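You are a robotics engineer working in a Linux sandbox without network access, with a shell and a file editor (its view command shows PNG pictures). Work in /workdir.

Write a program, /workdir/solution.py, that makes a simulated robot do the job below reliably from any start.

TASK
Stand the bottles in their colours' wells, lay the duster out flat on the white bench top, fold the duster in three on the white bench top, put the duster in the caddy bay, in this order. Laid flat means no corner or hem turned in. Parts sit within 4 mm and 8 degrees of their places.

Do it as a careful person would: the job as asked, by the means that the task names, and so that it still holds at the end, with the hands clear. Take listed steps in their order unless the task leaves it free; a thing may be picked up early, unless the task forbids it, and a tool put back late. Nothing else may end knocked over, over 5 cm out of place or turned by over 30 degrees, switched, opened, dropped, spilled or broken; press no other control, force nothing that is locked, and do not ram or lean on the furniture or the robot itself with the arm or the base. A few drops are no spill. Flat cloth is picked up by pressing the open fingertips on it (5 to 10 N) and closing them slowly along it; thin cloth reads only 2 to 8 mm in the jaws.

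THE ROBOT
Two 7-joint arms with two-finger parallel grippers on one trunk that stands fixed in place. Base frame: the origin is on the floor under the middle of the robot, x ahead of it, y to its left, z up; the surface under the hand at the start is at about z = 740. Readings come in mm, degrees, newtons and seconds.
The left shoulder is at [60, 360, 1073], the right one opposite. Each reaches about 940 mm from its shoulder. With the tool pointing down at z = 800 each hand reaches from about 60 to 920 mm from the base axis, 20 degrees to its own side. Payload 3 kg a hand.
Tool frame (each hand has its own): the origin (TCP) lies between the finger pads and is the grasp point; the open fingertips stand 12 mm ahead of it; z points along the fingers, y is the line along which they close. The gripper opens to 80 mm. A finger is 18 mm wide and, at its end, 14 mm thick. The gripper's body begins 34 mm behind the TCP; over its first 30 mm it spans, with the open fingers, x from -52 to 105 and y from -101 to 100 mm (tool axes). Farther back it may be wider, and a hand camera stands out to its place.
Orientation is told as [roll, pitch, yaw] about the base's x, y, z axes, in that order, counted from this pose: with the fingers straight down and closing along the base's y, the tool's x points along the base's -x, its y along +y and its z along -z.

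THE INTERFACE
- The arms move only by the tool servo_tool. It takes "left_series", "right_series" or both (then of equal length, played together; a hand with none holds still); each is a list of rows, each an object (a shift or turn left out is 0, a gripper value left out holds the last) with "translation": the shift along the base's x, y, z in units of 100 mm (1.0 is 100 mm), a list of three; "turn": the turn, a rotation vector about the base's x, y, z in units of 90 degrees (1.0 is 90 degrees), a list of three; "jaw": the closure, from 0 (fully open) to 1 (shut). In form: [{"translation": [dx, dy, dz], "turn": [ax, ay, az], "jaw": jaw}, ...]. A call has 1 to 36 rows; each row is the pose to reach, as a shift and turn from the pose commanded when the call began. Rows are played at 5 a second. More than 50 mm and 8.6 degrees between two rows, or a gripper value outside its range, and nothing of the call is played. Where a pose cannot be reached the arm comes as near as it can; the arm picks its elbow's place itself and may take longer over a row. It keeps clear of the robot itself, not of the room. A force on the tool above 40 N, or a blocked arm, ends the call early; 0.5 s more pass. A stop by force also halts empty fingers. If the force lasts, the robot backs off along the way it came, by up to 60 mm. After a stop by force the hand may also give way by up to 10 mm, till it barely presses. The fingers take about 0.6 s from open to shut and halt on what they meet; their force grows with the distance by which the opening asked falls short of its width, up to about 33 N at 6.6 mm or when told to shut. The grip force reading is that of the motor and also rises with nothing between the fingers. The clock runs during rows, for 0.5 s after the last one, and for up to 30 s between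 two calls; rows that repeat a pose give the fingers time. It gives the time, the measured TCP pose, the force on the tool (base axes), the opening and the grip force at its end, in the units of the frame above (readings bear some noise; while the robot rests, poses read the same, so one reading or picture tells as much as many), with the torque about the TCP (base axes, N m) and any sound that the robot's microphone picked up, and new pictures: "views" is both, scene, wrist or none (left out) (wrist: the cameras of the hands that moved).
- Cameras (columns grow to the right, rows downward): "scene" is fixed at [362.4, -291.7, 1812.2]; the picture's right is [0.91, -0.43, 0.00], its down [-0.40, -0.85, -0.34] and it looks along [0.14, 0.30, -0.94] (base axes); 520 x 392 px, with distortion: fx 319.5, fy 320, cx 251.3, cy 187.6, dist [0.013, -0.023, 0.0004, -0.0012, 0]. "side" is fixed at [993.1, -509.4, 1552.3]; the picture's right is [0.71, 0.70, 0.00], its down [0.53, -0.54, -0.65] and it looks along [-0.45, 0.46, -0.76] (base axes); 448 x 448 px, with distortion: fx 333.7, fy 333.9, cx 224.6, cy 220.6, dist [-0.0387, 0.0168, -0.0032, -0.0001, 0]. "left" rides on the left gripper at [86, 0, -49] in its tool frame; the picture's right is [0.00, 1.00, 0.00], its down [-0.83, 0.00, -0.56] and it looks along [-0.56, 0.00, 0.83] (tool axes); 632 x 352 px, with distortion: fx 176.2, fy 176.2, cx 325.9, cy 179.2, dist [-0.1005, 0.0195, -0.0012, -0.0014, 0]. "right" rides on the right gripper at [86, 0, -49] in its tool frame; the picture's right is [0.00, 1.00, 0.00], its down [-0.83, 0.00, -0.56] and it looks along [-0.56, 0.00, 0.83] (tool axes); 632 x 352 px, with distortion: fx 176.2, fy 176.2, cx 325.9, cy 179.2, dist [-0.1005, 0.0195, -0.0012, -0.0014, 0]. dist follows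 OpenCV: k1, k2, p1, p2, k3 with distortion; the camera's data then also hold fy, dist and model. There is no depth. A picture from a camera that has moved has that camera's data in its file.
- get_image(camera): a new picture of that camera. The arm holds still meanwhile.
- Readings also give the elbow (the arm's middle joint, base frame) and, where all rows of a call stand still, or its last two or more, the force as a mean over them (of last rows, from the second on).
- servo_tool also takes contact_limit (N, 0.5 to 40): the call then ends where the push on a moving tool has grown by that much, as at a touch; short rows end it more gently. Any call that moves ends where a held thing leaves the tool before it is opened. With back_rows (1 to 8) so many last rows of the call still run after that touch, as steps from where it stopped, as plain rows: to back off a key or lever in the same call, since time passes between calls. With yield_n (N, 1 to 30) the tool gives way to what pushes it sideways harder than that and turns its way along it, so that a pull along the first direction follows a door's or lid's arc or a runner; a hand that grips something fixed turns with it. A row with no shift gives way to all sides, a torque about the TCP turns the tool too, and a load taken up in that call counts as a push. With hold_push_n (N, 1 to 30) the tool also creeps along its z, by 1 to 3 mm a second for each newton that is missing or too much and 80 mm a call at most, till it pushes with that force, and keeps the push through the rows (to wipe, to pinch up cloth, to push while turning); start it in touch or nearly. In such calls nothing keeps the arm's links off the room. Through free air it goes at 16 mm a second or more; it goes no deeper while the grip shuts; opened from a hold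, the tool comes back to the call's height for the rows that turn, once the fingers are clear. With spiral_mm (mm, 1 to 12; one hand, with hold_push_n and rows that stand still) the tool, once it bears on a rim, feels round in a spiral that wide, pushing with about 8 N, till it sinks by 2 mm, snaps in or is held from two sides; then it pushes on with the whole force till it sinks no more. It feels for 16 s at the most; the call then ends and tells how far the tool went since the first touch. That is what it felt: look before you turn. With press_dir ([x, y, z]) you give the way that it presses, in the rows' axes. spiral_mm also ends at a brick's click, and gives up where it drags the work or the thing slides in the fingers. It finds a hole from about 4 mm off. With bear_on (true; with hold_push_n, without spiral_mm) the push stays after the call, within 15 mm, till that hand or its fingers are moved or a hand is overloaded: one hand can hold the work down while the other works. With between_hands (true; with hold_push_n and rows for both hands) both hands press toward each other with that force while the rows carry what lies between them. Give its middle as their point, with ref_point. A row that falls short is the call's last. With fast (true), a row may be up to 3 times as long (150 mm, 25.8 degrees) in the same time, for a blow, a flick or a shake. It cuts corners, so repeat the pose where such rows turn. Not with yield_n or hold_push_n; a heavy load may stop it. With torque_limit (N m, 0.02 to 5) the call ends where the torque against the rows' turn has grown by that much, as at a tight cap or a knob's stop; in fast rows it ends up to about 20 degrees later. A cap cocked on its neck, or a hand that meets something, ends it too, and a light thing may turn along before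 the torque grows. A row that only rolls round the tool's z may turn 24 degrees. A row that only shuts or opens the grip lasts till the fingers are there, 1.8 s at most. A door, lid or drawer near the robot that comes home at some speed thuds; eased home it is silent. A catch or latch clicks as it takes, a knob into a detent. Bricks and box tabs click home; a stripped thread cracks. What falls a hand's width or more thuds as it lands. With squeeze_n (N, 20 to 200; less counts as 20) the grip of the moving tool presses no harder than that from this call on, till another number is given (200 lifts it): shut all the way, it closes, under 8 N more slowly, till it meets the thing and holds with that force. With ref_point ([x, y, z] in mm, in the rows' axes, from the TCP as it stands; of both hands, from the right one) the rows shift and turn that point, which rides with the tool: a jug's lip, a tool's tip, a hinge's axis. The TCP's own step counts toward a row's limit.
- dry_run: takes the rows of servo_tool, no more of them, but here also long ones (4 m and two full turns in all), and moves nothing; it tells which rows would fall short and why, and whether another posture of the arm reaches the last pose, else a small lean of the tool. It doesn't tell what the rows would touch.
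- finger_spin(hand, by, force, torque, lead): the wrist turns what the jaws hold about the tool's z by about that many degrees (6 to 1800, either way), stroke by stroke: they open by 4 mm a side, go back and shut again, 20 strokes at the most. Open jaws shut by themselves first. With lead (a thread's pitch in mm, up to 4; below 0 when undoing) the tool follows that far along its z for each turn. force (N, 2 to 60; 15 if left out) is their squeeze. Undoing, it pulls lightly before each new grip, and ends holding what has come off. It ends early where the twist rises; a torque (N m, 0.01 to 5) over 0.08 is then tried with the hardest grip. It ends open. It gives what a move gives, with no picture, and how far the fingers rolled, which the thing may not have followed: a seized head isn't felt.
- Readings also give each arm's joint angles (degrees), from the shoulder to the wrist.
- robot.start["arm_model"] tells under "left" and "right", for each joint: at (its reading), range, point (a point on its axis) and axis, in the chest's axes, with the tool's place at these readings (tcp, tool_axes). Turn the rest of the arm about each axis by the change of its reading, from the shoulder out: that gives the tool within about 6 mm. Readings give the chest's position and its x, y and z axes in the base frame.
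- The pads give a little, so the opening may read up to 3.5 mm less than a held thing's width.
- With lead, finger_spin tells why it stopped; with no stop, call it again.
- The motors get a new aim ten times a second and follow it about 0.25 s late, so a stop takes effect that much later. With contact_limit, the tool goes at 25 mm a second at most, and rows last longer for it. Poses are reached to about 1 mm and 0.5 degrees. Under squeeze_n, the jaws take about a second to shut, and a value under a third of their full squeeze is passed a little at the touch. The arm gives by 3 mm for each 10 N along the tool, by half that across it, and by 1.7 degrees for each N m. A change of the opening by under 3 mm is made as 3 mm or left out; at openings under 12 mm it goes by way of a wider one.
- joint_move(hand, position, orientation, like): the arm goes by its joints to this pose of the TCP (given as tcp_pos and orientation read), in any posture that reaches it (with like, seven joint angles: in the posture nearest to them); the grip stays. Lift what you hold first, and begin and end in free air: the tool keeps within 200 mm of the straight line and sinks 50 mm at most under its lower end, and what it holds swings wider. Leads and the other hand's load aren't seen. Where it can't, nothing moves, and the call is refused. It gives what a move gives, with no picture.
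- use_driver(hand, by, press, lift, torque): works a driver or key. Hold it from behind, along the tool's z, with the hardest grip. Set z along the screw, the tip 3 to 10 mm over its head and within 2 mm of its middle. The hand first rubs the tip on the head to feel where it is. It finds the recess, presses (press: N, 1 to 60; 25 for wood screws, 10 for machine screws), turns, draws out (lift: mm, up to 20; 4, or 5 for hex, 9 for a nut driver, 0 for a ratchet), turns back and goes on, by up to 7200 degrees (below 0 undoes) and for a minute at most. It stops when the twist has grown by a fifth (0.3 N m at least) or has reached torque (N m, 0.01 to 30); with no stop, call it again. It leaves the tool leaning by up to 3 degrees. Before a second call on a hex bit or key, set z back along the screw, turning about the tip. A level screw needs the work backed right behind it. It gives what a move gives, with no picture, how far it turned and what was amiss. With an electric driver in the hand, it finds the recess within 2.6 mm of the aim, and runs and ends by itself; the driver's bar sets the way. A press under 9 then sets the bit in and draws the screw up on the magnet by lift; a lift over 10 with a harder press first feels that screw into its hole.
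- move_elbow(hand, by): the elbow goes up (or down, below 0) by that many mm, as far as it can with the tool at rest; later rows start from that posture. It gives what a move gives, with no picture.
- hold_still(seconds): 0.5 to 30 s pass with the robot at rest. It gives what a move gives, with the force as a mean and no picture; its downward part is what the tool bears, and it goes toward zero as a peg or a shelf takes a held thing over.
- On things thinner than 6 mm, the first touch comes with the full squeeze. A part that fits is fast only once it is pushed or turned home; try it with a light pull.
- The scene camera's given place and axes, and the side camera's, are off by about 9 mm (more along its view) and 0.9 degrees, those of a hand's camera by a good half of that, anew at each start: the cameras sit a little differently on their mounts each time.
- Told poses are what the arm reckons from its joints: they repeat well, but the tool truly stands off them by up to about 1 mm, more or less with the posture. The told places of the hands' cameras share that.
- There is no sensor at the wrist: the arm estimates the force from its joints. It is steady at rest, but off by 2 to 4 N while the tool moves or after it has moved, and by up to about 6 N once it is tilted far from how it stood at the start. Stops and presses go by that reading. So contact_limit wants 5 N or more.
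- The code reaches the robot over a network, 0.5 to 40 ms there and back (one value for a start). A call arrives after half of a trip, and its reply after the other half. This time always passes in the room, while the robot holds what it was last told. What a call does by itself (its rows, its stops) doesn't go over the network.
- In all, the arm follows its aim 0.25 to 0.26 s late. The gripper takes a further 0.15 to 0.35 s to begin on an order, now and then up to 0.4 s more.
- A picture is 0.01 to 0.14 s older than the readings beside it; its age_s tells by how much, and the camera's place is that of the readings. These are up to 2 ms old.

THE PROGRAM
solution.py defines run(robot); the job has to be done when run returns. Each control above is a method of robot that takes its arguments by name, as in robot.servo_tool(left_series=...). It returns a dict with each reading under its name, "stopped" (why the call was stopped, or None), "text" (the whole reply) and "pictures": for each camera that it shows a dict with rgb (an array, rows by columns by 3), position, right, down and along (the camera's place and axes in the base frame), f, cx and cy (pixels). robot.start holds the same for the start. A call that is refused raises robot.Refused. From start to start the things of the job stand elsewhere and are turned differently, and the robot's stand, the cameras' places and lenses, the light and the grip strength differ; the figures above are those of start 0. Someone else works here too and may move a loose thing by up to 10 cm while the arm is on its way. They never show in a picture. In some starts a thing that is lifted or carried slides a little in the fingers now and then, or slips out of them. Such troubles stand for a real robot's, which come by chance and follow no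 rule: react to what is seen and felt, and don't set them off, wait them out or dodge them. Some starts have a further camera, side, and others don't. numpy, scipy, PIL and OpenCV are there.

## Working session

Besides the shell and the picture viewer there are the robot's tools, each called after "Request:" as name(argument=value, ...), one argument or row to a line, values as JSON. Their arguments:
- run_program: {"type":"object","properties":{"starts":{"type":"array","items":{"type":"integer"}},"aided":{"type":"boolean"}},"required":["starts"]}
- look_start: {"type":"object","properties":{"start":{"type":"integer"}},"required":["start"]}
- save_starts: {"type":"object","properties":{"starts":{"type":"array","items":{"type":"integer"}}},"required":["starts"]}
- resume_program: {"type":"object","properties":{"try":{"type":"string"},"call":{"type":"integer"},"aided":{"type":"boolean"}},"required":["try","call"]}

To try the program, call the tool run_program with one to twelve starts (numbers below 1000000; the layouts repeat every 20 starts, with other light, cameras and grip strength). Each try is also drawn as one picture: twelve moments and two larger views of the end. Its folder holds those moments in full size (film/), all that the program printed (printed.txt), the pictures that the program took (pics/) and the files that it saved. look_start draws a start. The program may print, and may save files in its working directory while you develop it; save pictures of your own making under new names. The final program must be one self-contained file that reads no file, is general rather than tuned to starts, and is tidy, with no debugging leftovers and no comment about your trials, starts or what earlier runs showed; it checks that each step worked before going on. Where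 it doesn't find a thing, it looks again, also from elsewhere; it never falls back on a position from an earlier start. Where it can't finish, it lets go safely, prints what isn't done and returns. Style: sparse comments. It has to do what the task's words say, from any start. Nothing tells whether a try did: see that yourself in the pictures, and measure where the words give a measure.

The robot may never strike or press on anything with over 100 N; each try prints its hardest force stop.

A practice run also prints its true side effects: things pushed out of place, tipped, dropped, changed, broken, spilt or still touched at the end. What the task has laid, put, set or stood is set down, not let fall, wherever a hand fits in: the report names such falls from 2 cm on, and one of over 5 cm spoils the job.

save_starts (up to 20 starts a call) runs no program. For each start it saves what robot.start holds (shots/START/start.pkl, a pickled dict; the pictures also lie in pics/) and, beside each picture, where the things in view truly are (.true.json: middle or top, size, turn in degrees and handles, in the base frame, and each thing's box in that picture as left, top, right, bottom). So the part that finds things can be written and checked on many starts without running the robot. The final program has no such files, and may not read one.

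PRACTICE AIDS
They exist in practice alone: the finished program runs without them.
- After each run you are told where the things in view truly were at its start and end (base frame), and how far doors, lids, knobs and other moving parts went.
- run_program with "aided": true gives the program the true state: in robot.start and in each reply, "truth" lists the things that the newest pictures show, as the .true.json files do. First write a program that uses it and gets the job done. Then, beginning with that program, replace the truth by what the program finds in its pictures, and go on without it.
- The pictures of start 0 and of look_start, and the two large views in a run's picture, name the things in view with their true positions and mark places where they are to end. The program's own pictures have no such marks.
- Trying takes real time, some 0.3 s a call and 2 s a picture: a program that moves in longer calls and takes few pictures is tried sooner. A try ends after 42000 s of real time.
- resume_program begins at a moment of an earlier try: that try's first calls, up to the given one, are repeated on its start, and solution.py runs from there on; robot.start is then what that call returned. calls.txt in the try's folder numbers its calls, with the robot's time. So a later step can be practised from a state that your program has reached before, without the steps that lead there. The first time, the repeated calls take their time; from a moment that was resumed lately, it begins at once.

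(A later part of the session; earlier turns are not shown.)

Request:
run_program(
  starts=[97,99,60,61,62,63,64,65,66,67,68,69],
  aided=true,
)

```text
start 97: the program ran to its end; ended at 720 s after 297 calls; force stops 0; side effects: none; picture: runs/046_start97/film.png
truly, at the start (base frame, mm): glass cleaner bottle middle [484.0, 456.0, 818.0], turned -68.0 degrees; bath cleaner bottle middle [737.0, 263.0, 818.0], turned 115.0 degrees; wood polish bottle middle [624.0, 287.0, 818.0], turned 175.0 degrees; air freshener bottle middle [715.0, 359.0, 818.0], turned -178.0 degrees; duster middle [522.0, 130.0, 756.0], its own corners [[556.0, 141.0, 742.0], [620.0, 51.0, 742.0], [473.0, 20.0, 763.0], [423.0, 191.0, 742.0]], 45% lying open; white bench top top [695.0, -50.0, 740.0], turned -90.0 degrees; caddy bay top [525.0, -313.0, 744.0], turned -90.0 degrees; address label middle [485.0, 925.0, 815.0], turned -90.0 degrees; caddy middle [525.0, -350.0, 767.0], turned -90.0 degrees; caddy leaflet middle [849.0, -167.0, 873.0], turned -97.0 degrees; label feeder middle [511.0, 925.0, 777.0], turned -90.0 degrees
truly, at the end (base frame, mm): glass cleaner bottle middle [641.0, -424.0, 822.0], turned -65.0 degrees; bath cleaner bottle middle [563.0, -422.0, 822.0], turned 117.0 degrees; wood polish bottle middle [486.0, -423.0, 822.0], turned 172.0 degrees; air freshener bottle middle [722.0, -224.0, 763.0], turned 17.0 degrees; duster middle [522.0, 130.0, 756.0], its own corners [[556.0, 141.0, 742.0], [620.0, 51.0, 742.0], [473.0, 20.0, 763.0], [423.0, 191.0, 742.0]], 45% lying open; white bench top top [695.0, -50.0, 740.0], turned -90.0 degrees; caddy bay top [525.0, -313.0, 744.0], turned -90.0 degrees; caddy middle [525.0,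 -350.0, 767.0], turned -90.0 degrees; caddy leaflet middle [855.0, -168.0, 873.0], turned -96.0 degrees
seated 111 ysIysIysIysI
wall 130 green [199. 124.] 763.0 90 az-70 q0.91 e2 !! Retry  in roll:1168 call 133
!! Retry  in roll:1168 call 144
!! Retry  in roll:1168 call 156
!! Retry  in roll:1168 call 167
!! Retry  in roll:1168 call 178
!! Retry  in roll:1168 call 189
!! Retry  in roll:1168 call 200
!! Retry  in roll:1168 call 212
!! Retry  in roll:1168 call 223
!! Retry  in roll:1168 call 234
!! Retry  in roll:1168 call 245
!! Retry  in roll:1168 call 256
!! Retry  in roll:1168 call 267
!! Retry  in roll:1168 call 278
!! Retry  in roll:1168 call 289
FAILED not in its well: green uR!uR!uR!uR!uR!uR!uR!uR!uR!uR!uR!uR!uR!uR!uR!
real 897

start 99: the program ran to its end; ended at 650 s after 261 calls; force stops 0; side effects: none; picture: runs/046_start99/film.png
truly, at the start (base frame, mm): glass cleaner bottle middle [584.0, 275.0, 818.0], turned -162.0 degrees; bath cleaner bottle middle [512.0, 158.0, 818.0], turned -90.0 degrees; wood polish bottle middle [609.0, 151.0, 818.0], turned -92.0 degrees; air freshener bottle middle [386.0, 244.0, 818.0], turned -123.0 degrees; duster middle [388.0, 73.0, 756.0], its own corners [[420.0, 82.0, 742.0], [492.0, 2.0, 742.0], [363.0, -29.0, 750.0], [285.0, 121.0, 745.0]], 45% lying open; white bench top top [645.0, -100.0, 740.0], turned -90.0 degrees; caddy bay top [475.0, -363.0, 744.0], turned -90.0 degrees; caddy leaflet middle [794.0, -153.0, 873.0], turned -78.0 degrees; caddy middle [475.0, -400.0, 767.0], turned -90.0 degrees
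truly, at the end (base frame, mm): glass cleaner bottle middle [590.0, -473.0, 822.0], turned -161.0 degrees; bath cleaner bottle middle [514.0, -474.0, 822.0], turned -92.0 degrees; wood polish bottle middle [673.0, -191.0, 764.0], turned 31.0 degrees; air freshener bottle middle [358.0, -474.0, 822.0], turned -123.0 degrees; duster middle [388.0, 73.0, 756.0], its own corners [[420.0, 82.0, 742.0], [492.0, 2.0, 742.0], [363.0, -29.0, 750.0], [285.0, 121.0, 745.0]], 45% lying open; white bench top top [645.0, -100.0, 740.0], turned -90.0 degrees; caddy bay top [475.0, -363.0, 744.0], turned -90.0 degrees; caddy leaflet middle [794.0, -153.0, 873.0], turned -78.0 degrees; caddy middle [475.0, -400.0, 767.0], turned -90.0 degrees
seated 75 IIIysI
wall 94 yellow [197. 209.] 764.0 90 az-60 q0.89 e4 !! Retry  in roll:1168 call 97
!! Retry  in roll:1168 call 108
!! Retry  in roll:1168 call 119
!! Retry  in roll:1168 call 130
!! Retry  in roll:1168 call 141
!! Retry  in roll:1168 call 152
!! Retry  in roll:1168 call 163
!! Retry  in roll:1168 call 175
!! Retry  in roll:1168 call 186
!! Retry  in roll:1168 call 198
!! Retry  in roll:1168 call 209
!! Retry  in roll:1168 call 220
!! Retry  in roll:1168 call 231
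!! Retry  in roll:1168 call 242
!! Retry  in roll:1168 call 253
FAILED not in its well: yellow uR!uR!uR!uR!uR!uR!uR!uR!uR!uR!uR!uR!uR!uR!uR!
real 839

start 60: the program ran to its end; ended at 597 s after 249 calls; force stops 0; side effects: none; picture: runs/046_start60/film.png
truly, at the start (base frame, mm): glass cleaner bottle middle [425.0, 234.0, 818.0], turned 104.0 degrees; bath cleaner bottle middle [735.0, 175.0, 818.0], turned -13.0 degrees; wood polish bottle middle [765.0, 369.0, 818.0], turned 138.0 degrees; air freshener bottle middle [607.0, 210.0, 818.0], turned 55.0 degrees; duster middle [498.0, 61.0, 756.0], its own corners [[530.0, 73.0, 742.0], [598.0, -12.0, 742.0], [473.0, -46.0, 751.0], [394.0, 107.0, 746.0]], 44% lying open; white bench top top [745.0, -100.0, 740.0], turned -90.0 degrees; caddy bay top [575.0, -363.0, 744.0], turned -90.0 degrees; caddy middle [575.0, -400.0, 767.0], turned -90.0 degrees; caddy leaflet middle [902.0, 17.0, 873.0], turned -85.0 degrees
truly, at the end (base frame, mm): glass cleaner bottle middle [691.0, -473.0, 822.0], turned 101.0 degrees; bath cleaner bottle middle [614.0, -473.0, 822.0], turned -9.0 degrees; wood polish bottle middle [537.0, -473.0, 822.0], turned 135.0 degrees; air freshener bottle middle [460.0, -473.0, 822.0], turned 56.0 degrees; duster middle [498.0, 61.0, 756.0], its own corners [[530.0, 73.0, 742.0], [598.0, -12.0, 742.0], [473.0, -46.0, 751.0], [394.0, 107.0, 746.0]], 44% lying open; white bench top top [745.0, -100.0, 740.0], turned -90.0 degrees; caddy bay top [575.0, -363.0, 744.0], turned -90.0 degrees; caddy middle [575.0, -400.0, 767.0], turned -90.0 degrees
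FAILED not in its well: red IysIysIysI
real 803

start 61: the program ran to its end; ended at 1023 s after 547 calls; force stops 0; side effects: none; picture: runs/046_start61/film.png
truly, at the start (base frame, mm): glass cleaner bottle middle [575.0, 196.0, 818.0], turned 151.0 degrees; bath cleaner bottle middle [477.0, 352.0, 818.0], turned 158.0 degrees; wood polish bottle middle [572.0, 358.0, 818.0], turned 162.0 degrees; air freshener bottle middle [667.0, 337.0, 818.0], turned 178.0 degrees; duster middle [403.0, 172.0, 755.0], its own corners [[428.0, 177.0, 742.0], [496.0, 93.0, 742.0], [377.0, 68.0, 742.0], [307.0, 194.0, 745.0]], 44% lying open; white bench top top [645.0, 0.0, 740.0], turned -90.0 degrees; caddy bay top [475.0, -263.0, 744.0], turned -90.0 degrees; caddy leaflet middle [865.0, 61.0, 873.0], turned -100.0 degrees; caddy middle [475.0, -300.0, 767.0], turned -90.0 degrees
truly, at the end (base frame, mm): glass cleaner bottle middle [591.0, -374.0, 822.0], turned -123.0 degrees; bath cleaner bottle middle [514.0, -374.0, 822.0], turned 156.0 degrees; wood polish bottle middle [438.0, -374.0, 822.0], turned -56.0 degrees; air freshener bottle middle [359.0, -374.0, 822.0], turned -86.0 degrees; duster middle [403.0, 172.0, 755.0], its own corners [[428.0, 177.0, 742.0], [496.0, 93.0, 742.0], [377.0, 68.0, 742.0], [307.0, 194.0, 745.0]], 44% lying open; white bench top top [645.0, 0.0, 740.0], turned -90.0 degrees; caddy bay top [475.0, -263.0, 744.0], turned -90.0 degrees; caddy middle [475.0, -300.0, 767.0], turned -90.0 degrees
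#108 t=202.7 r13 [412.9 -72.8 886.6][ 0. -0.  0.] F[ 1.  0. -0.] w=0.0 q3=25 SLIP
!! Retry  in shift:939 call 108
#126 t=257.0 r29 [484.3 -50.8 937.9][ 0. -1.  0.] F[ 0. -0. -1.] w=28.6 q3=-77 SLIP
!! Retry  in shift:939 call 126
seated 169 IysIsIysIsIysI!u!usI
wall 188 blue [255. 501.] 763.0 90 az-43 q0.92 e7 #198 t=436.2 l27 [708.4 221.5 877.3][-42.   3.  -0.] F[-0.  2. -2.] w=0.0 q3=22 SLIP
!! Retry  in shift:939 call 198
ok u!uLusysI 76
bay 284 yellow [100.  43.] 767.0 90 az51 q0.86 e7 ok uRuRuRuRuRuRuLusI 198
open 501 green [245.  21.] 764.0 90 az-56 q0.92 e3 ok usI 31
#538 t=1003.6 r9 [ 359.2 -364.4  943.3][-0.  0.  0.] F[2. 0. 2.] w=0.0 q3=-18 SLIP
!! Retry  in shift:939 call 538
ok  0
real 1098

start 62: the program ran to its end; ended at 688 s after 389 calls; force stops 0; side effects: none; picture: runs/046_start62/film.png
truly, at the start (base frame, mm): glass cleaner bottle middle [462.0, 288.0, 818.0], turned -7.0 degrees; bath cleaner bottle middle [542.0, 171.0, 818.0], turned -104.0 degrees; wood polish bottle middle [417.0, 384.0, 818.0], turned 104.0 degrees; air freshener bottle middle [557.0, 301.0, 818.0], turned -166.0 degrees; duster middle [400.0, 155.0, 755.0], its own corners [[434.0, 161.0, 742.0], [492.0, 68.0, 742.0], [352.0, 41.0, 750.0], [299.0, 214.0, 749.0]], 48% lying open; white bench top top [595.0, -50.0, 740.0], turned -90.0 degrees; caddy bay top [425.0, -313.0, 744.0], turned -90.0 degrees; caddy leaflet middle [729.0, 11.0, 873.0], turned -87.0 degrees; caddy middle [425.0, -350.0, 767.0], turned -90.0 degrees
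truly, at the end (base frame, mm): glass cleaner bottle middle [542.0, -326.0, 822.0], turned -30.0 degrees; bath cleaner bottle middle [519.0, -171.0, 788.0], turned -67.0 degrees; wood polish bottle middle [394.0, -285.0, 822.0], turned 79.0 degrees; air freshener bottle middle [320.0, -263.0, 822.0], turned 175.0 degrees; duster middle [400.0, 155.0, 755.0], its own corners [[434.0, 161.0, 742.0], [492.0, 68.0, 742.0], [352.0, 41.0, 750.0], [299.0, 214.0, 749.0]], 48% lying open; white bench top top [595.0, -50.0, 740.0], turned -90.0 degrees; caddy bay top [461.0, -188.0, 744.0], turned -106.0 degrees; caddy middle [451.0, -224.0, 767.0], turned -106.0 degrees; caddy leaflet middle [729.0, 11.0, 873.0], turned -87.0 degrees
seated 88 IIysIysI
wall 107 yellow [ 72. 174.] 818.0 0 az0 q0.82 e3 ok I 18
bay 145 red [125.  43.] 783.0 78 az71 q0.83 e5 !! Retry  in grip:935 call 158
!! Retry  in shift:939 call 183
FAILED not in its well: red u!u!uRuRuRuRuRuRuRuRuRuRuRuRuR
real 803

start 63: the program ran to its end; ended at 1044 s after 467 calls; force stops 7, the hardest at 48 N; side effects: none; picture: runs/046_start63/film.png
truly, at the start (base frame, mm): glass cleaner bottle middle [555.0, 366.0, 818.0], turned 119.0 degrees; bath cleaner bottle middle [463.0, 292.0, 818.0], turned 82.0 degrees; wood polish bottle middle [276.0, 349.0, 818.0], turned 154.0 degrees; air freshener bottle middle [640.0, 155.0, 818.0], turned -7.0 degrees; duster middle [385.0, 106.0, 755.0], its own corners [[400.0, 152.0, 742.0], [493.0, 65.0, 742.0], [396.0, -5.0, 759.0], [280.0, 101.0, 750.0]], 41% lying open; white bench top top [595.0, -100.0, 740.0], turned -90.0 degrees; caddy bay top [425.0, -363.0, 744.0], turned -90.0 degrees; caddy leaflet middle [768.0, -122.0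, 873.0], turned -101.0 degrees; caddy middle [425.0, -400.0, 767.0], turned -90.0 degrees
truly, at the end (base frame, mm): glass cleaner bottle middle [540.0, -474.0, 822.0], turned 120.0 degrees; bath cleaner bottle middle [464.0, -475.0, 822.0], turned -59.0 degrees; wood polish bottle middle [386.0, -473.0, 822.0], turned -132.0 degrees; air freshener bottle middle [308.0, -474.0, 822.0], turned -8.0 degrees; duster middle [385.0, 106.0, 755.0], its own corners [[400.0, 152.0, 742.0], [493.0, 65.0, 742.0], [396.0, -5.0, 759.0], [280.0, 101.0, 750.0]], 41% lying open; white bench top top [595.0, -100.0, 740.0], turned -90.0 degrees; caddy bay top [425.0, -363.0, 744.0], turned -90.0 degrees; caddy middle [425.0, -400.0, 767.0], turned -90.0 degrees
seated 102 IysIysIysI
wall 121 yellow [131. 146.] 764.0 90 az-2 q0.85 e2 ok uRLuRLuRLuLusI 80
bay 221 yellow [0. 9.] 767.0 90 az164 q0.85 e3 ok uRCysuRuRuRuRuRuRuRuLusII 113
open 353 red [158. 303.] 764.0 90 az-125 q0.87 e4 ok uLusI 46
bay 418 red [30. 22.] 767.0 90 az33 q0.86 e4 ok uLusI 48
real 1031

start 64: the program ran to its end; ended at 702 s after 330 calls; force stops 0; side effects: none; picture: runs/046_start64/film.png
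truly, at the start (base frame, mm): glass cleaner bottle middle [560.0, 253.0, 818.0], turned 144.0 degrees; bath cleaner bottle middle [679.0, 150.0, 818.0], turned -29.0 degrees; wood polish bottle middle [772.0, 218.0, 818.0], turned 73.0 degrees; air freshener bottle middle [655.0, 430.0, 818.0], turned 36.0 degrees; duster middle [534.0, 66.0, 754.0], its own corners [[572.0, 70.0, 742.0], [622.0, -21.0, 742.0], [483.0, -46.0, 744.0], [437.0, 151.0, 742.0]], 49% lying open; white bench top top [745.0, -100.0, 740.0], turned -90.0 degrees; caddy bay top [575.0, -363.0, 744.0], turned -90.0 degrees; caddy middle [575.0, -400.0, 767.0], turned -90.0 degrees
truly, at the end (base frame, mm): glass cleaner bottle middle [691.0, -473.0, 822.0], turned -56.0 degrees; bath cleaner bottle middle [612.0, -474.0, 822.0], turned 178.0 degrees; wood polish bottle middle [536.0, -473.0, 822.0], turned 73.0 degrees; air freshener bottle middle [460.0, -474.0, 822.0], turned 28.0 degrees; duster middle [532.0, 67.0, 753.0], its own corners [[573.0, 69.0, 742.0], [626.0, -12.0, 742.0], [481.0, -51.0, 742.0], [436.0, 154.0, 742.0]], 51% lying open; white bench top top [745.0, -100.0, 740.0], turned -90.0 degrees; caddy bay top [575.0, -363.0, 744.0], turned -90.0 degrees; caddy middle [575.0, -400.0, 767.0], turned -90.0 degrees
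seated 113 ysIysIysIysI
wall 136 green [113. 168.] 818.0 0 az0 q0.89 e1 ok I 18
bay 173 red [26. 28.] 767.0 90 az37 q0.85 e3 ok uLusI 55
open 247 blue [-79. 507.] 765.0 91 az-125 q0.88 e3 ok uLusI 45
bay 311 red [ 2. 77.] 822.0 0 az0 q0.69 e8 ok I 18
real 768

start 65: the program ran to its end; ended at 1316 s after 597 calls; force stops 0; side effects: none; picture: runs/046_start65/film.png
truly, at the start (base frame, mm): glass cleaner bottle middle [846.0, 174.0, 818.0], turned 12.0 degrees; bath cleaner bottle middle [736.0, 193.0, 818.0], turned -5.0 degrees; wood polish bottle middle [820.0, 306.0, 818.0], turned 50.0 degrees; air freshener bottle middle [554.0, 375.0, 818.0], turned 136.0 degrees; duster middle [498.0, 157.0, 755.0], its own corners [[524.0, 152.0, 742.0], [591.0, 76.0, 742.0], [441.0, 40.0, 742.0], [390.0, 212.0, 748.0]], 46% lying open; white bench top top [745.0, -50.0, 740.0], turned -90.0 degrees; caddy bay top [575.0, -313.0, 744.0], turned -90.0 degrees; caddy middle [575.0, -350.0, 767.0], turned -90.0 degrees
truly, at the end (base frame, mm): glass cleaner bottle middle [437.0, 44.0, 823.0], turned 31.0 degrees; bath cleaner bottle middle [452.0, 119.0, 826.0], turned -94.0 degrees; wood polish bottle middle [466.0, 195.0, 829.0], turned -38.0 degrees; air freshener bottle middle [554.0, 17.0, 788.0], turned 79.0 degrees; duster middle [487.0, 315.0, 748.0], its own corners [[559.0, 275.0, 742.0], [594.0, 231.0, 742.0], [361.0, 241.0, 738.0], [373.0, 370.0, 752.0]], 46% lying open; white bench top top [745.0, -50.0, 740.0], turned -90.0 degrees; caddy bay top [569.0, 140.0, 749.0], turned 169.0 degrees; caddy middle [532.0, 147.0, 772.0], turned 169.0 degrees
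!! Retry  in shift:939 call 64
seated 130 ysIysIy!ysIysI
wall 150 green [ 76. 198.] 818.0 0 az0 q0.89 e0 ok I 19
bay 188 green [-96.  34.] 767.0 90 az134 q0.86 e3 !! Retry  in stand_up:1050 call 210
ok uLu!uLusI 75
open 284 blue [ 72. 120.] 818.0 30 az-88 q0.85 e2 ok uLusI 43
bay 346 green [126.  41.] 783.0 78 az71 q0.89 e4 !! Retry  in grip:935 call 362
!! Retry  in grip:935 call 388
!! Retry  in grip:935 call 417
!! Retry  in grip:935 call 446
FAILED not in its well: green u!u!u!u!uLuRLuRLuRLuRLuRLuRLuRLuRLuRLuRL
real 1399

start 66: the program ran to its end; ended at 1070 s after 471 calls; force stops 0; side effects: none; picture: runs/046_start66/film.png
truly, at the start (base frame, mm): glass cleaner bottle middle [374.0, 302.0, 818.0], turned -76.0 degrees; bath cleaner bottle middle [570.0, 158.0, 818.0], turned -136.0 degrees; wood polish bottle middle [755.0, 327.0, 818.0], turned -61.0 degrees; air freshener bottle middle [490.0, 305.0, 818.0], turned -178.0 degrees; duster middle [395.0, 160.0, 757.0], its own corners [[416.0, 168.0, 742.0], [485.0, 80.0, 742.0], [358.0, 66.0, 743.0], [295.0, 215.0, 748.0]], 43% lying open; white bench top top [645.0, -50.0, 740.0], turned -90.0 degrees; caddy bay top [475.0, -313.0, 744.0], turned -90.0 degrees; caddy middle [475.0, -350.0, 767.0], turned -90.0 degrees
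truly, at the end (base frame, mm): glass cleaner bottle middle [591.0, -421.0, 822.0], turned -79.0 degrees; bath cleaner bottle middle [513.0, -420.0, 822.0], turned -135.0 degrees; wood polish bottle middle [437.0, -421.0, 822.0], turned 83.0 degrees; air freshener bottle middle [744.0, -62.0, 764.0], turned -179.0 degrees; duster middle [395.0, 160.0, 757.0], its own corners [[416.0, 168.0, 742.0], [485.0, 80.0, 742.0], [358.0, 66.0, 743.0], [295.0, 215.0, 748.0]], 43% lying open; white bench top top [645.0, -50.0, 740.0], turned -90.0 degrees; caddy bay top [475.0, -309.0, 744.0], turned -90.0 degrees; caddy middle [475.0, -346.0, 767.0], turned -90.0 degrees
seated 88 IIysIysI
wall 107 yellow [ -4. 180.] 764.0 90 az-177 q0.87 e2 ok uLusI 48
bay 174 yellow [22. 56.] 767.0 90 az180 q0.86 e2 ok uRCysLuLusII 81
open 274 green [271. 284.] 764.0 90 az91 q0.89 e2 !! Retry  in roll:1168 call 277
!! Retry  in roll:1168 call 290
!! Retry  in roll:1168 call 303
!! Retry  in roll:1168 call 316
!! Retry  in roll:1168 call 330
!! Retry  in roll:1168 call 343
!! Retry  in roll:1168 call 356
!! Retry  in roll:1168 call 369
!! Retry  in roll:1168 call 382
!! Retry  in roll:1168 call 395
!! Retry  in roll:1168 call 408
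!! Retry  in roll:1168 call 421
!! Retry  in roll:1168 call 435
!! Retry  in roll:1168 call 448
!! Retry  in roll:1168 call 461
FAILED not in its well: green uR!uR!uR!uR!uR!uR!uR!uR!uR!uR!uR!uR!uR!uR!uR!
real 1183

start 67: the program ran to its end; ended at 756 s after 344 calls; force stops 0; side effects: none; picture: runs/046_start67/film.png
truly, at the start (base frame, mm): glass cleaner bottle middle [438.0, 410.0, 818.0], turned -13.0 degrees; bath cleaner bottle middle [643.0, 189.0, 818.0], turned -6.0 degrees; wood polish bottle middle [559.0, 279.0, 818.0], turned 169.0 degrees; air freshener bottle middle [523.0, 370.0, 818.0], turned 148.0 degrees; duster middle [409.0, 160.0, 755.0], its own corners [[436.0, 164.0, 742.0], [506.0, 81.0, 742.0], [346.0, 51.0, 742.0], [302.0, 247.0, 742.0]], 49% lying open; white bench top top [645.0, 0.0, 740.0], turned -90.0 degrees; caddy bay top [475.0, -263.0, 744.0], turned -90.0 degrees; caddy middle [475.0, -300.0, 767.0], turned -90.0 degrees; caddy leaflet middle [847.0, 65.0, 873.0], turned -102.0 degrees
truly, at the end (base frame, mm): glass cleaner bottle middle [582.0, -331.0, 822.0], turned -29.0 degrees; bath cleaner bottle middle [403.0, 142.0, 769.0], turned 25.0 degrees; wood polish bottle middle [440.0, -274.0, 822.0], turned 62.0 degrees; air freshener bottle middle [366.0, -246.0, 822.0], turned 0.0 degrees; duster middle [406.0, 166.0, 753.0], its own corners [[435.0, 168.0, 742.0], [504.0, 83.0, 742.0], [327.0, 63.0, 742.0], [303.0, 249.0, 742.0]], 47% lying open; white bench top top [645.0, 0.0, 740.0], turned -90.0 degrees; caddy bay top [516.0, -186.0, 744.0], turned -112.0 degrees; caddy middle [502.0, -221.0, 767.0], turned -112.0 degrees; caddy leaflet middle [847.0, 65.0, 873.0],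 turned -102.0 degrees
#108 t=209.6 r9 [ 358.4 -288.2  943.5][-0.  0.  0.] F[-0.  0.  1.] w=0.0 q3=17 SLIP
!! Retry  in shift:939 call 108
#123 t=237.4 r6 [ 355.7 -271.4  940.1][ 0. -0. -0.] F[-2.  0. -1.] w=2.0 q3=19 SLIP
!! Retry  in shift:939 call 123
seated 149 ysIsIysIysIysI!I!I
wall 168 yellow [-32. 247.] 764.0 90 az128 q0.87 e2 ok uLusIsI 53
#227 t=458.1 r9 [ 358.7 -266.6  942.7][-0.  0. -0.] F[-0. -1. -0.] w=0.0 q3=32 SLIP
!! Retry  in shift:939 call 227
!! Retry  in stand_up:1040 call 250
#278 t=590.7 l14 [599.2 139.9 891.1][ 90. -53.  -0.] F[-4.  0.  5.] w=0.0 q3=-56 SLIP
!! Retry  in shift:939 call 278
ok uLu!uLu!I 71
open 326 red [-228.  298.] 769.0 87 None FAILED not in its well: red 
real 857

start 68: the program ran to its end; ended at 383 s after 178 calls; force stops 1, the hardest at 40 N; side effects: hk green on the floor; picture: runs/046_start68/film.png
truly, at the start (base frame, mm): glass cleaner bottle middle [546.0, 293.0, 818.0], turned -12.0 degrees; bath cleaner bottle middle [801.0, 349.0, 818.0], turned -156.0 degrees; wood polish bottle middle [567.0, 383.0, 818.0], turned 20.0 degrees; air freshener bottle middle [678.0, 252.0, 818.0], turned 51.0 degrees; duster middle [573.0, 108.0, 755.0], its own corners [[589.0, 142.0, 742.0], [671.0, 48.0, 742.0], [567.0, -18.0, 742.0], [459.0, 121.0, 748.0]], 44% lying open; white bench top top [795.0, -100.0, 740.0], turned -90.0 degrees; caddy bay top [625.0, -363.0, 744.0], turned -90.0 degrees; caddy middle [625.0, -400.0, 767.0], turned -90.0 degrees; address label middle [585.0, 875.0, 815.0], turned -90.0 degrees; label feeder middle [611.0, 875.0, 777.0], turned -90.0 degrees
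truly, at the end (base frame, mm): glass cleaner bottle middle [740.0, -473.0, 822.0], turned -12.0 degrees; bath cleaner bottle middle [664.0, -473.0, 822.0], turned -154.0 degrees; wood polish bottle middle [587.0, -474.0, 822.0], turned 21.0 degrees; air freshener bottle middle [299.0, -183.0, 24.0], turned 99.0 degrees; duster middle [573.0, 108.0, 755.0], its own corners [[589.0, 142.0, 742.0], [671.0, 48.0, 742.0], [567.0, -18.0, 742.0], [459.0, 121.0, 748.0]], 44% lying open; white bench top top [795.0, -100.0, 740.0], turned -90.0 degrees; caddy bay top [625.0, -363.0, 744.0], turned -90.0 degrees; caddy middle [625.0, -400.0, 767.0], turned -90.0 degrees
#51 t=113.6 r9 [ 509.8 -390.4  942.9][0. 0. 0.] F[-1. -0. -0.] w=0.0 q3=14 SLIP
!! Retry  in shift:939 call 51
#90 t=186.6 r9 [ 584.4 -258.4  942.7][-0. -0.  0.] F[-1. -1.  1.] w=0.0 q3=30 SLIP
!! Retry  in shift:939 call 90
seated 140 ysIysI!IysI!IysI
wall 160 green [-323.  217.] 24.0 90 None FAILED not in its well: green 
real 466

start 69: the program ran to its end; ended at 716 s after 287 calls; force stops 0; side effects: none; picture: runs/046_start69/film.png
truly, at the start (base frame, mm): glass cleaner bottle middle [586.0, -53.0, 818.0], turned -8.0 degrees; bath cleaner bottle middle [655.0, 85.0, 818.0], turned -100.0 degrees; wood polish bottle middle [423.0, 304.0, 818.0], turned 22.0 degrees; air freshener bottle middle [597.0, 226.0, 818.0], turned -107.0 degrees; duster middle [386.0, 21.0, 756.0], its own corners [[416.0, 23.0, 745.0], [482.0, -56.0, 742.0], [348.0, -88.0, 742.0], [286.0, 74.0, 748.0]], 45% lying open; white bench top top [645.0, -150.0, 740.0], turned -90.0 degrees; caddy bay top [475.0, -413.0, 744.0], turned -90.0 degrees; caddy middle [475.0, -450.0, 767.0], turned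 -90.0 degrees; caddy leaflet middle [846.0, -229.0, 873.0], turned -90.0 degrees
truly, at the end (base frame, mm): glass cleaner bottle middle [781.0, -198.0, 822.0], turned 61.0 degrees; bath cleaner bottle middle [743.0, -266.0, 822.0], turned -34.0 degrees; wood polish bottle middle [548.0, -163.0, 764.0], turned -30.0 degrees; air freshener bottle middle [666.0, -400.0, 822.0], turned -50.0 degrees; duster middle [386.0, 21.0, 756.0], its own corners [[416.0, 23.0, 745.0], [482.0, -56.0, 742.0], [348.0, -88.0, 742.0], [286.0, 74.0, 748.0]], 45% lying open; white bench top top [645.0, -150.0, 740.0], turned -90.0 degrees; caddy bay top [627.0, -244.0, 744.0], turned -29.0 degrees; caddy middle [659.0, -263.0, 767.0], turned -29.0 degrees; caddy leaflet middle [934.0, -232.0, 873.0], turned -90.0 degrees
seated 84 IIsIIysI
wall 103 yellow [ 34. 142.] 764.0 90 az-8 q0.83 e5 !! Retry  in stand_up:1050 call 121
!! Retry  in roll:1168 call 132
!! Retry  in roll:1168 call 143
!! Retry  in roll:1168 call 154
!! Retry  in roll:1168 call 165
!! Retry  in roll:1168 call 176
!! Retry  in roll:1168 call 187
!! Retry  in roll:1168 call 199
!! Retry  in roll:1168 call 210
!! Retry  in roll:1168 call 221
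!! Retry  in roll:1168 call 232
!! Retry  in roll:1168 call 243
!! Retry  in roll:1168 call 254
!! Retry  in roll:1168 call 265
FAILED not in its well: yellow uLu!uR!uR!uR!uR!uR!uR!uR!uR!uR!uR!uR!uR!uR!I
real 901
```

```bash
cd /workdir && grep -n -e 'red' runs/046_start60/log.txt | grep -v -e 'commanded' -e TRUE| cut -c1-250 | head -40
```

```text
17:fit_mount[[V6r,V7r,V8r],[[241.4 244.8] [401.7 244.1]],[ 2.6  5.5 -5.3 -0.1  0.1  0.1],{red:[ 612. -472.],yellow:[ 536. -472.],green:[ 460. -472.],blue:[ 688. -472.]}] -> [[ 2.2  5.  -4.9 -0.4  0.3  0.2],{red:[ 613.5 -473.5],yellow:[ 536.2 -474. ],
19:fitted[[V,V,V,V,V,V,V,V],[3,3,0,0,0]] -> <red [ 614.9 -504.7  875. ] ax[0. 0.] q=0.09>
20:  fitted[[V,V,V,V,V,V,V,V],[20,20,0,0,0],[2,1]] -> <red [733.9 173.8 871. ] ax[0. 0.] q=0.75>
21:  fitted[[V,V,V,V,V,V,V,V],[20,20,0,0,0],[2,1]] -> <red [ 584.2 -413.6  871. ] ax[0. 0.] q=0.24>
22:  fitted[[V,V,V,V,V,V,V,V],[20,20,0,0,0],[2,1]] -> <red [ 595.4 -436.5  871. ] ax[0. 0.] q=0.24>
23:find_bottle[[V,V,V,V,V,V,V,V],red] -> <red [733.9 173.8 871. ] ax[0. 0.] q=0.75>
44:    fitted[[V11r],[20,20,0,0,0],[1]] -> <red [746.3 169.8 871. ] ax[0. 0.] q=0.26>
45:      fitted[[V11r],[20,20,0,0,0],[2,1]] -> <red [606.1 198.3 871. ] ax[0. 0.] q=0.04>
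46:    find_bottle[[V11r],red,<<run_path>.Grid object at 0x7fe1581e74d] -> None
97:      fitted[[V24l],[20,20,0,0,0],[1]] -> <red [738.8 170.7 871. ] ax[0. 0.] q=0.78>
127:    fitted[[V35r],[20,20,0,0,0],[1]] -> <red [741.  175.6 871. ] ax[0. 0.] q=0.91>
169:advance[<red [733.9 173.8 871. ] ax[0. 0.] q=0.75>]
170:  free_spot[[733.9 173.8],75,[left,right],red]
172:  relay[<red [733.9 173.8 871. ] ax[0. 0.] q=0.75>,[476. 200.]]
175:    pick[left,<red [733.9 173.8 871. ] ax[0. 0.] q=0.75>,0,0]
177:      fitted[[V48l],[20,20,0,0,0],[1]] -> <red [735.4 174.1 871. ] ax[0. 0.] q=0.86>
179:      fitted[[V48l],[20,20,0,0,0]] -> <red [735.4 174.1 871. ] ax[0. 0.] q=0.86>
182:      fitted[[V50l],[20,20,0,0,0]] -> <red [735.8 174.5 871. ] ax[0. 0.] q=0.82>
185:    carry[left,red,[476. 200.],0]
190:      in_hand[left,red]
191:        fitted[[V52l],[4,4,10,10,10],[5,3,2,1]] -> <red [475.  200.2 884.9] ax[-0.8  0.1] q=0.88>
192:        fitted[[V52l],[3,3,8,0,0]] -> <red [476.3 200.1 883.9] ax[0. 0.] q=0.87>
193:      in_hand -> <red [476.3 200.1 883.9] ax[0. 0.] q=0.87>
194:    carry -> <red [476.3 200.1 883.9] ax[0. 0.] q=0.87>
195:    set_down[left,<red [476.3 200.1 883.9] ax[0. 0.] q=0.87>]
200:advance[<red [476.3 200.1 871. ] ax[0. 0.] q=0.00>]
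203:  pick[right,<red [476.3 200.1 871. ] ax[0. 0.] q=0.00>,0,0]
206:    fitted[[V59r],[20,20,0,0,0],[1]] -> <red [475.2 200.7 871. ] ax[0. 0.] q=0.86>
209:    fitted[[V59r],[20,20,0,0,0]] -> <red [475.2 200.7 871. ] ax[0. 0.] q=0.85>
212:    fitted[[V61r],[20,20,0,0,0]] -> <red [475.2 200.5 871. ] ax[0. 0.] q=0.86>
215:  insert[red]
216:    free_spot[[ 612.4 -232.2],50,[right],red]
218:    carry[right,red,[ 612. -232.],0]
223:      in_hand[right,red]
224:        fitted[[V63r],[4,4,10,10,10],[5,3,2,1]] -> <red [ 610.6 -232.2  885. ] ax[-1.5 -0.4] q=0.90>
225:        fitted[[V63r],[3,3,8,0,0]] -> <red [ 613.1 -232.   882.4] ax[0. 0.] q=0.88>
226:      in_hand -> <red [ 613.1 -232.   882.4] ax[0. 0.] q=0.88>
227:    carry -> <red [ 613.1 -232.   882.4] ax[0. 0.] q=0.88>
228:    carry[right,red,[ 613.4 -388.2],0]
234:      in_hand[right,red]
```

```bash
cd /workdir && tail -n +235 runs/046_start60/log.txt | grep -e '<red' -e 'red\]' -e survey -e '!!' | cut -c1-200 | head -50; grep -h 'fitted.*\[3,3,0,0,0\]' runs/046_*/log.txt | grep 'V[0-9]*r,V' | sed 's/.*-> <\([a-z]*\).*q=\(.*\)>/\1 \2/' | python -c "
import sys,collections,numpy as np
d=collections.defaultdict(list)
for l in sys.stdin: c,q=l.split(); d[c].append(float(q))
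for c,v in d.items(): print(c,np.histogram(v,np.arange(-0.1,1.01,0.05))[0])"
```

```text
        fitted[[V64r],[4,4,10,10,10],[5,3,2,1]] -> <red [ 611.3 -388.9  941.7] ax[-1.  -0.2] q=0.90>
        fitted[[V64r],[3,3,8,0,0]] -> <red [ 613.2 -388.7  939.8] ax[0. 0.] q=0.88>
      in_hand -> <red [ 613.2 -388.7  939.8] ax[0. 0.] q=0.88>
    carry -> <red [ 613.2 -388.7  939.8] ax[0. 0.] q=0.88>
    fitted[[V69r],[3,3,0,0,0]] -> <red [ 612.8 -473.3  875. ] ax[0. 0.] q=0.62>
survey[]
  fitted[[V97l,V97r,V98l,V98r,V99l,V99r,V100l,V100r],[3,3,0,0,0]] -> <red [ 612.  -482.9  875. ] ax[0. 0.] q=0.44>
    fitted[[V97l,V97r,V98l,V98r,V99l,V99r,V100l,V100r],[20,20,0,0,0],[2,1]] -> <red [ 614.3 -484.7  871. ] ax[0. 0.] q=0.43>
    fitted[[V97l,V97r,V98l,V98r,V99l,V99r,V100l,V100r],[20,20,0,0,0],[2,1]] -> <red [531.7  31.  871. ] ax[0. 0.] q=0.13>
    fitted[[V97l,V97r,V98l,V98r,V99l,V99r,V100l,V100r],[20,20,0,0,0],[2,1]] -> <red [441.5  27.  871. ] ax[0. 0.] q=0.11>
    fitted[[V97l,V97r,V98l,V98r,V99l,V99r,V100l,V100r],[30,30,20,40,30]] -> <red [ 606.2 -453.8  892.2] ax[ 0.8 14.1] q=0.65>
    fitted[[V97l,V97r,V98l,V98r,V99l,V99r,V100l,V100r],[30,30,20,40,30]] -> <red [544.2  38.6 853.2] ax[17.1 -5.1] q=0.11>
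    fitted[[V97l,V97r,V98l,V98r,V99l,V99r,V100l,V100r],[30,30,20,40,30]] -> <red [432.9   2.1 771.3] ax[-53.8 -19.7] q=0.15>
    fitted[[V97l,V97r,V98l,V98r,V99l,V99r,V100l,V100r],[30,30,20,40,30]] -> <red [ 580.9 -419.   794.4] ax[-25.   51.5] q=0.43>
    fitted[[V97l,V97r,V98l,V98r,V99l,V99r,V100l,V100r],[30,30,20,40,30]] -> <red [435.2   1.4 771.3] ax[-54.4 -18. ] q=0.16>
    fitted[[V97l,V97r,V98l,V98r,V99l,V99r,V100l,V100r],[30,30,20,40,30]] -> <red [ 578.8 -423.5  793.9] ax[-27.8  49.4] q=0.40>
  find_bottle[[V97l,V97r,V98l,V98r,V99l,V99r,V100l,V100r],red] -> <red [ 606.2 -453.8  892.2] ax[ 0.8 14.1] q=0.65>
advance[<red [ 606.2 -453.8  892.2] ax[ 0.8 14.1] q=0.65>]
  pick[right,<red [ 606.2 -453.8  892.2] ax[ 0.8 14.1] q=0.65>,0,0]
    fitted[[V103r],[20,20,0,0,0],[1]] -> <red [ 606.4 -455.2  892.2] ax[ 0.8 14.1] q=0.23>
      fitted[[V103r],[20,20,0,0,0],[2,1]] -> <red [ 615.4 -473.8  871. ] ax[0. 0.] q=0.65>
      fitted[[V103r],[20,20,0,0,0],[2,1]] -> <red [ 566.4 -494.1  871. ] ax[0. 0.] q=0.04>
    find_bottle[[V103r],red,<<run_path>.Grid object at 0x7fe157b41f2] -> <red [ 615.4 -473.8  871. ] ax[0. 0.] q=0.65>
    fitted[[V103r],[20,20,0,0,0]] -> <red [ 613.4 -473.3  875. ] ax[0. 0.] q=0.67>
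survey[]
  fitted[[V108l,V108r,V109l,V109r,V110l,V110r,V111l,V111r],[3,3,0,0,0]] -> <red [ 612.3 -482.3  875. ] ax[0. 0.] q=0.45>
    fitted[[V108l,V108r,V109l,V109r,V110l,V110r,V111l,V111r],[20,20,0,0,0],[2,1]] -> <red [ 614.4 -483.1  871. ] ax[0. 0.] q=0.45>
    fitted[[V108l,V108r,V109l,V109r,V110l,V110r,V111l,V111r],[20,20,0,0,0],[2,1]] -> <red [531.5  31.1 871. ] ax[0. 0.] q=0.14>
    fitted[[V108l,V108r,V109l,V109r,V110l,V110r,V111l,V111r],[20,20,0,0,0],[2,1]] -> <red [440.7  27.2 871. ] ax[0. 0.] q=0.11>
    fitted[[V108l,V108r,V109l,V109r,V110l,V110r,V111l,V111r],[30,30,20,40,30]] -> <red [ 606.9 -455.2  890.7] ax[ 1. 14.] q=0.64>
    fitted[[V108l,V108r,V109l,V109r,V110l,V110r,V111l,V111r],[30,30,20,40,30]] -> <red [544.8  39.  852.7] ax[17.7 -5.4] q=0.11>
    fitted[[V108l,V108r,V109l,V109r,V110l,V110r,V111l,V111r],[30,30,20,40,30]] -> <red [432.6   1.7 769.9] ax[-53.7 -19.9] q=0.14>
    fitted[[V108l,V108r,V109l,V109r,V110l,V110r,V111l,V111r],[30,30,20,40,30]] -> <red [435.5   0.2 769.9] ax[-54.1 -18.8] q=0.15>
    fitted[[V108l,V108r,V109l,V109r,V110l,V110r,V111l,V111r],[30,30,20,40,30]] -> <red [ 580.5 -417.7  795.2] ax[-24.9  51.6] q=0.41>
    fitted[[V108l,V108r,V109l,V109r,V110l,V110r,V111l,V111r],[30,30,20,40,30]] -> <red [ 578.3 -423.   794.1] ax[-28.2  49.3] q=0.40>
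  find_bottle[[V108l,V108r,V109l,V109r,V110l,V110r,V111l,V111r],red] -> <red [ 606.9 -455.2  890.7] ax[ 1. 14.] q=0.64>
advance[<red [ 606.9 -455.2  890.7] ax[ 1. 14.] q=0.64>]
  pick[right,<red [ 606.9 -455.2  890.7] ax[ 1. 14.] q=0.64>,0,0]
    fitted[[V114r],[20,20,0,0,0],[1]] -> <red [ 607.1 -456.6  890.7] ax[ 1. 14.] q=0.23>
      fitted[[V114r],[20,20,0,0,0],[2,1]] -> <red [ 615.2 -473.9  871. ] ax[0. 0.] q=0.65>
      fitted[[V114r],[20,20,0,0,0],[2,1]] -> <red [ 564.1 -493.1  871. ] ax[0. 0.] q=0.03>
      fitted[[V114r],[20,20,0,0,0],[2,1]] -> <red [ 577.5 -454.6  871. ] ax[0. 0.] q=0.20>
    find_bottle[[V114r],red,<<run_path>.Grid object at 0x7fe16838f4d] -> <red [ 615.2 -473.9  871. ] ax[0. 0.] q=0.65>
    fitted[[V114r],[20,20,0,0,0]] -> <red [ 613.1 -473.5  875. ] ax[0. 0.] q=0.66>
survey[]
  fitted[[V119l,V119r,V120l,V120r,V121l,V121r,V122l,V122r],[3,3,0,0,0]] -> <red [ 612.2 -482.1  875. ] ax[0. 0.] q=0.45>
    fitted[[V119l,V119r,V120l,V120r,V121l,V121r,V122l,V122r],[20,20,0,0,0],[2,1]] -> <red [ 614.3 -484.2  871. ] ax[0. 0.] q=0.43>
    fitted[[V119l,V119r,V120l,V120r,V121l,V121r,V122l,V122r],[20,20,0,0,0],[2,1]] -> <red [531.2  31.  871. ] ax[0. 0.] q=0.14>
    fitted[[V119l,V119r,V120l,V120r,V121l,V121r,V122l,V122r],[20,20,0,0,0],[2,1]] -> <red [441.2  26.8 871. ] ax[0. 0.] q=0.11>
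    fitted[[V119l,V119r,V120l,V120r,V121l,V121r,V122l,V122r],[30,30,20,40,30]] -> <red [ 606.2 -454.6  891.8] ax[ 1.  13.5] q=0.63>
red [ 0  0  0  0  1  7  1  3  0  1 11  3 16 54 30 27  0  0  0  0  0  0]
yellow [ 0  0  1  2 17 20  1  0  0  0  0  0  6 49 38 20  0  0  0  0  0  0]
green [ 0  0  3 15 10 22  3  1  0  0  1  1 12 24 20 42  0  0  0  0  0  0]
blue [ 0  0  3  0  1  2  0  0  0  0  0 14 14 12 60 48  0  0  0  0  0  0]
```

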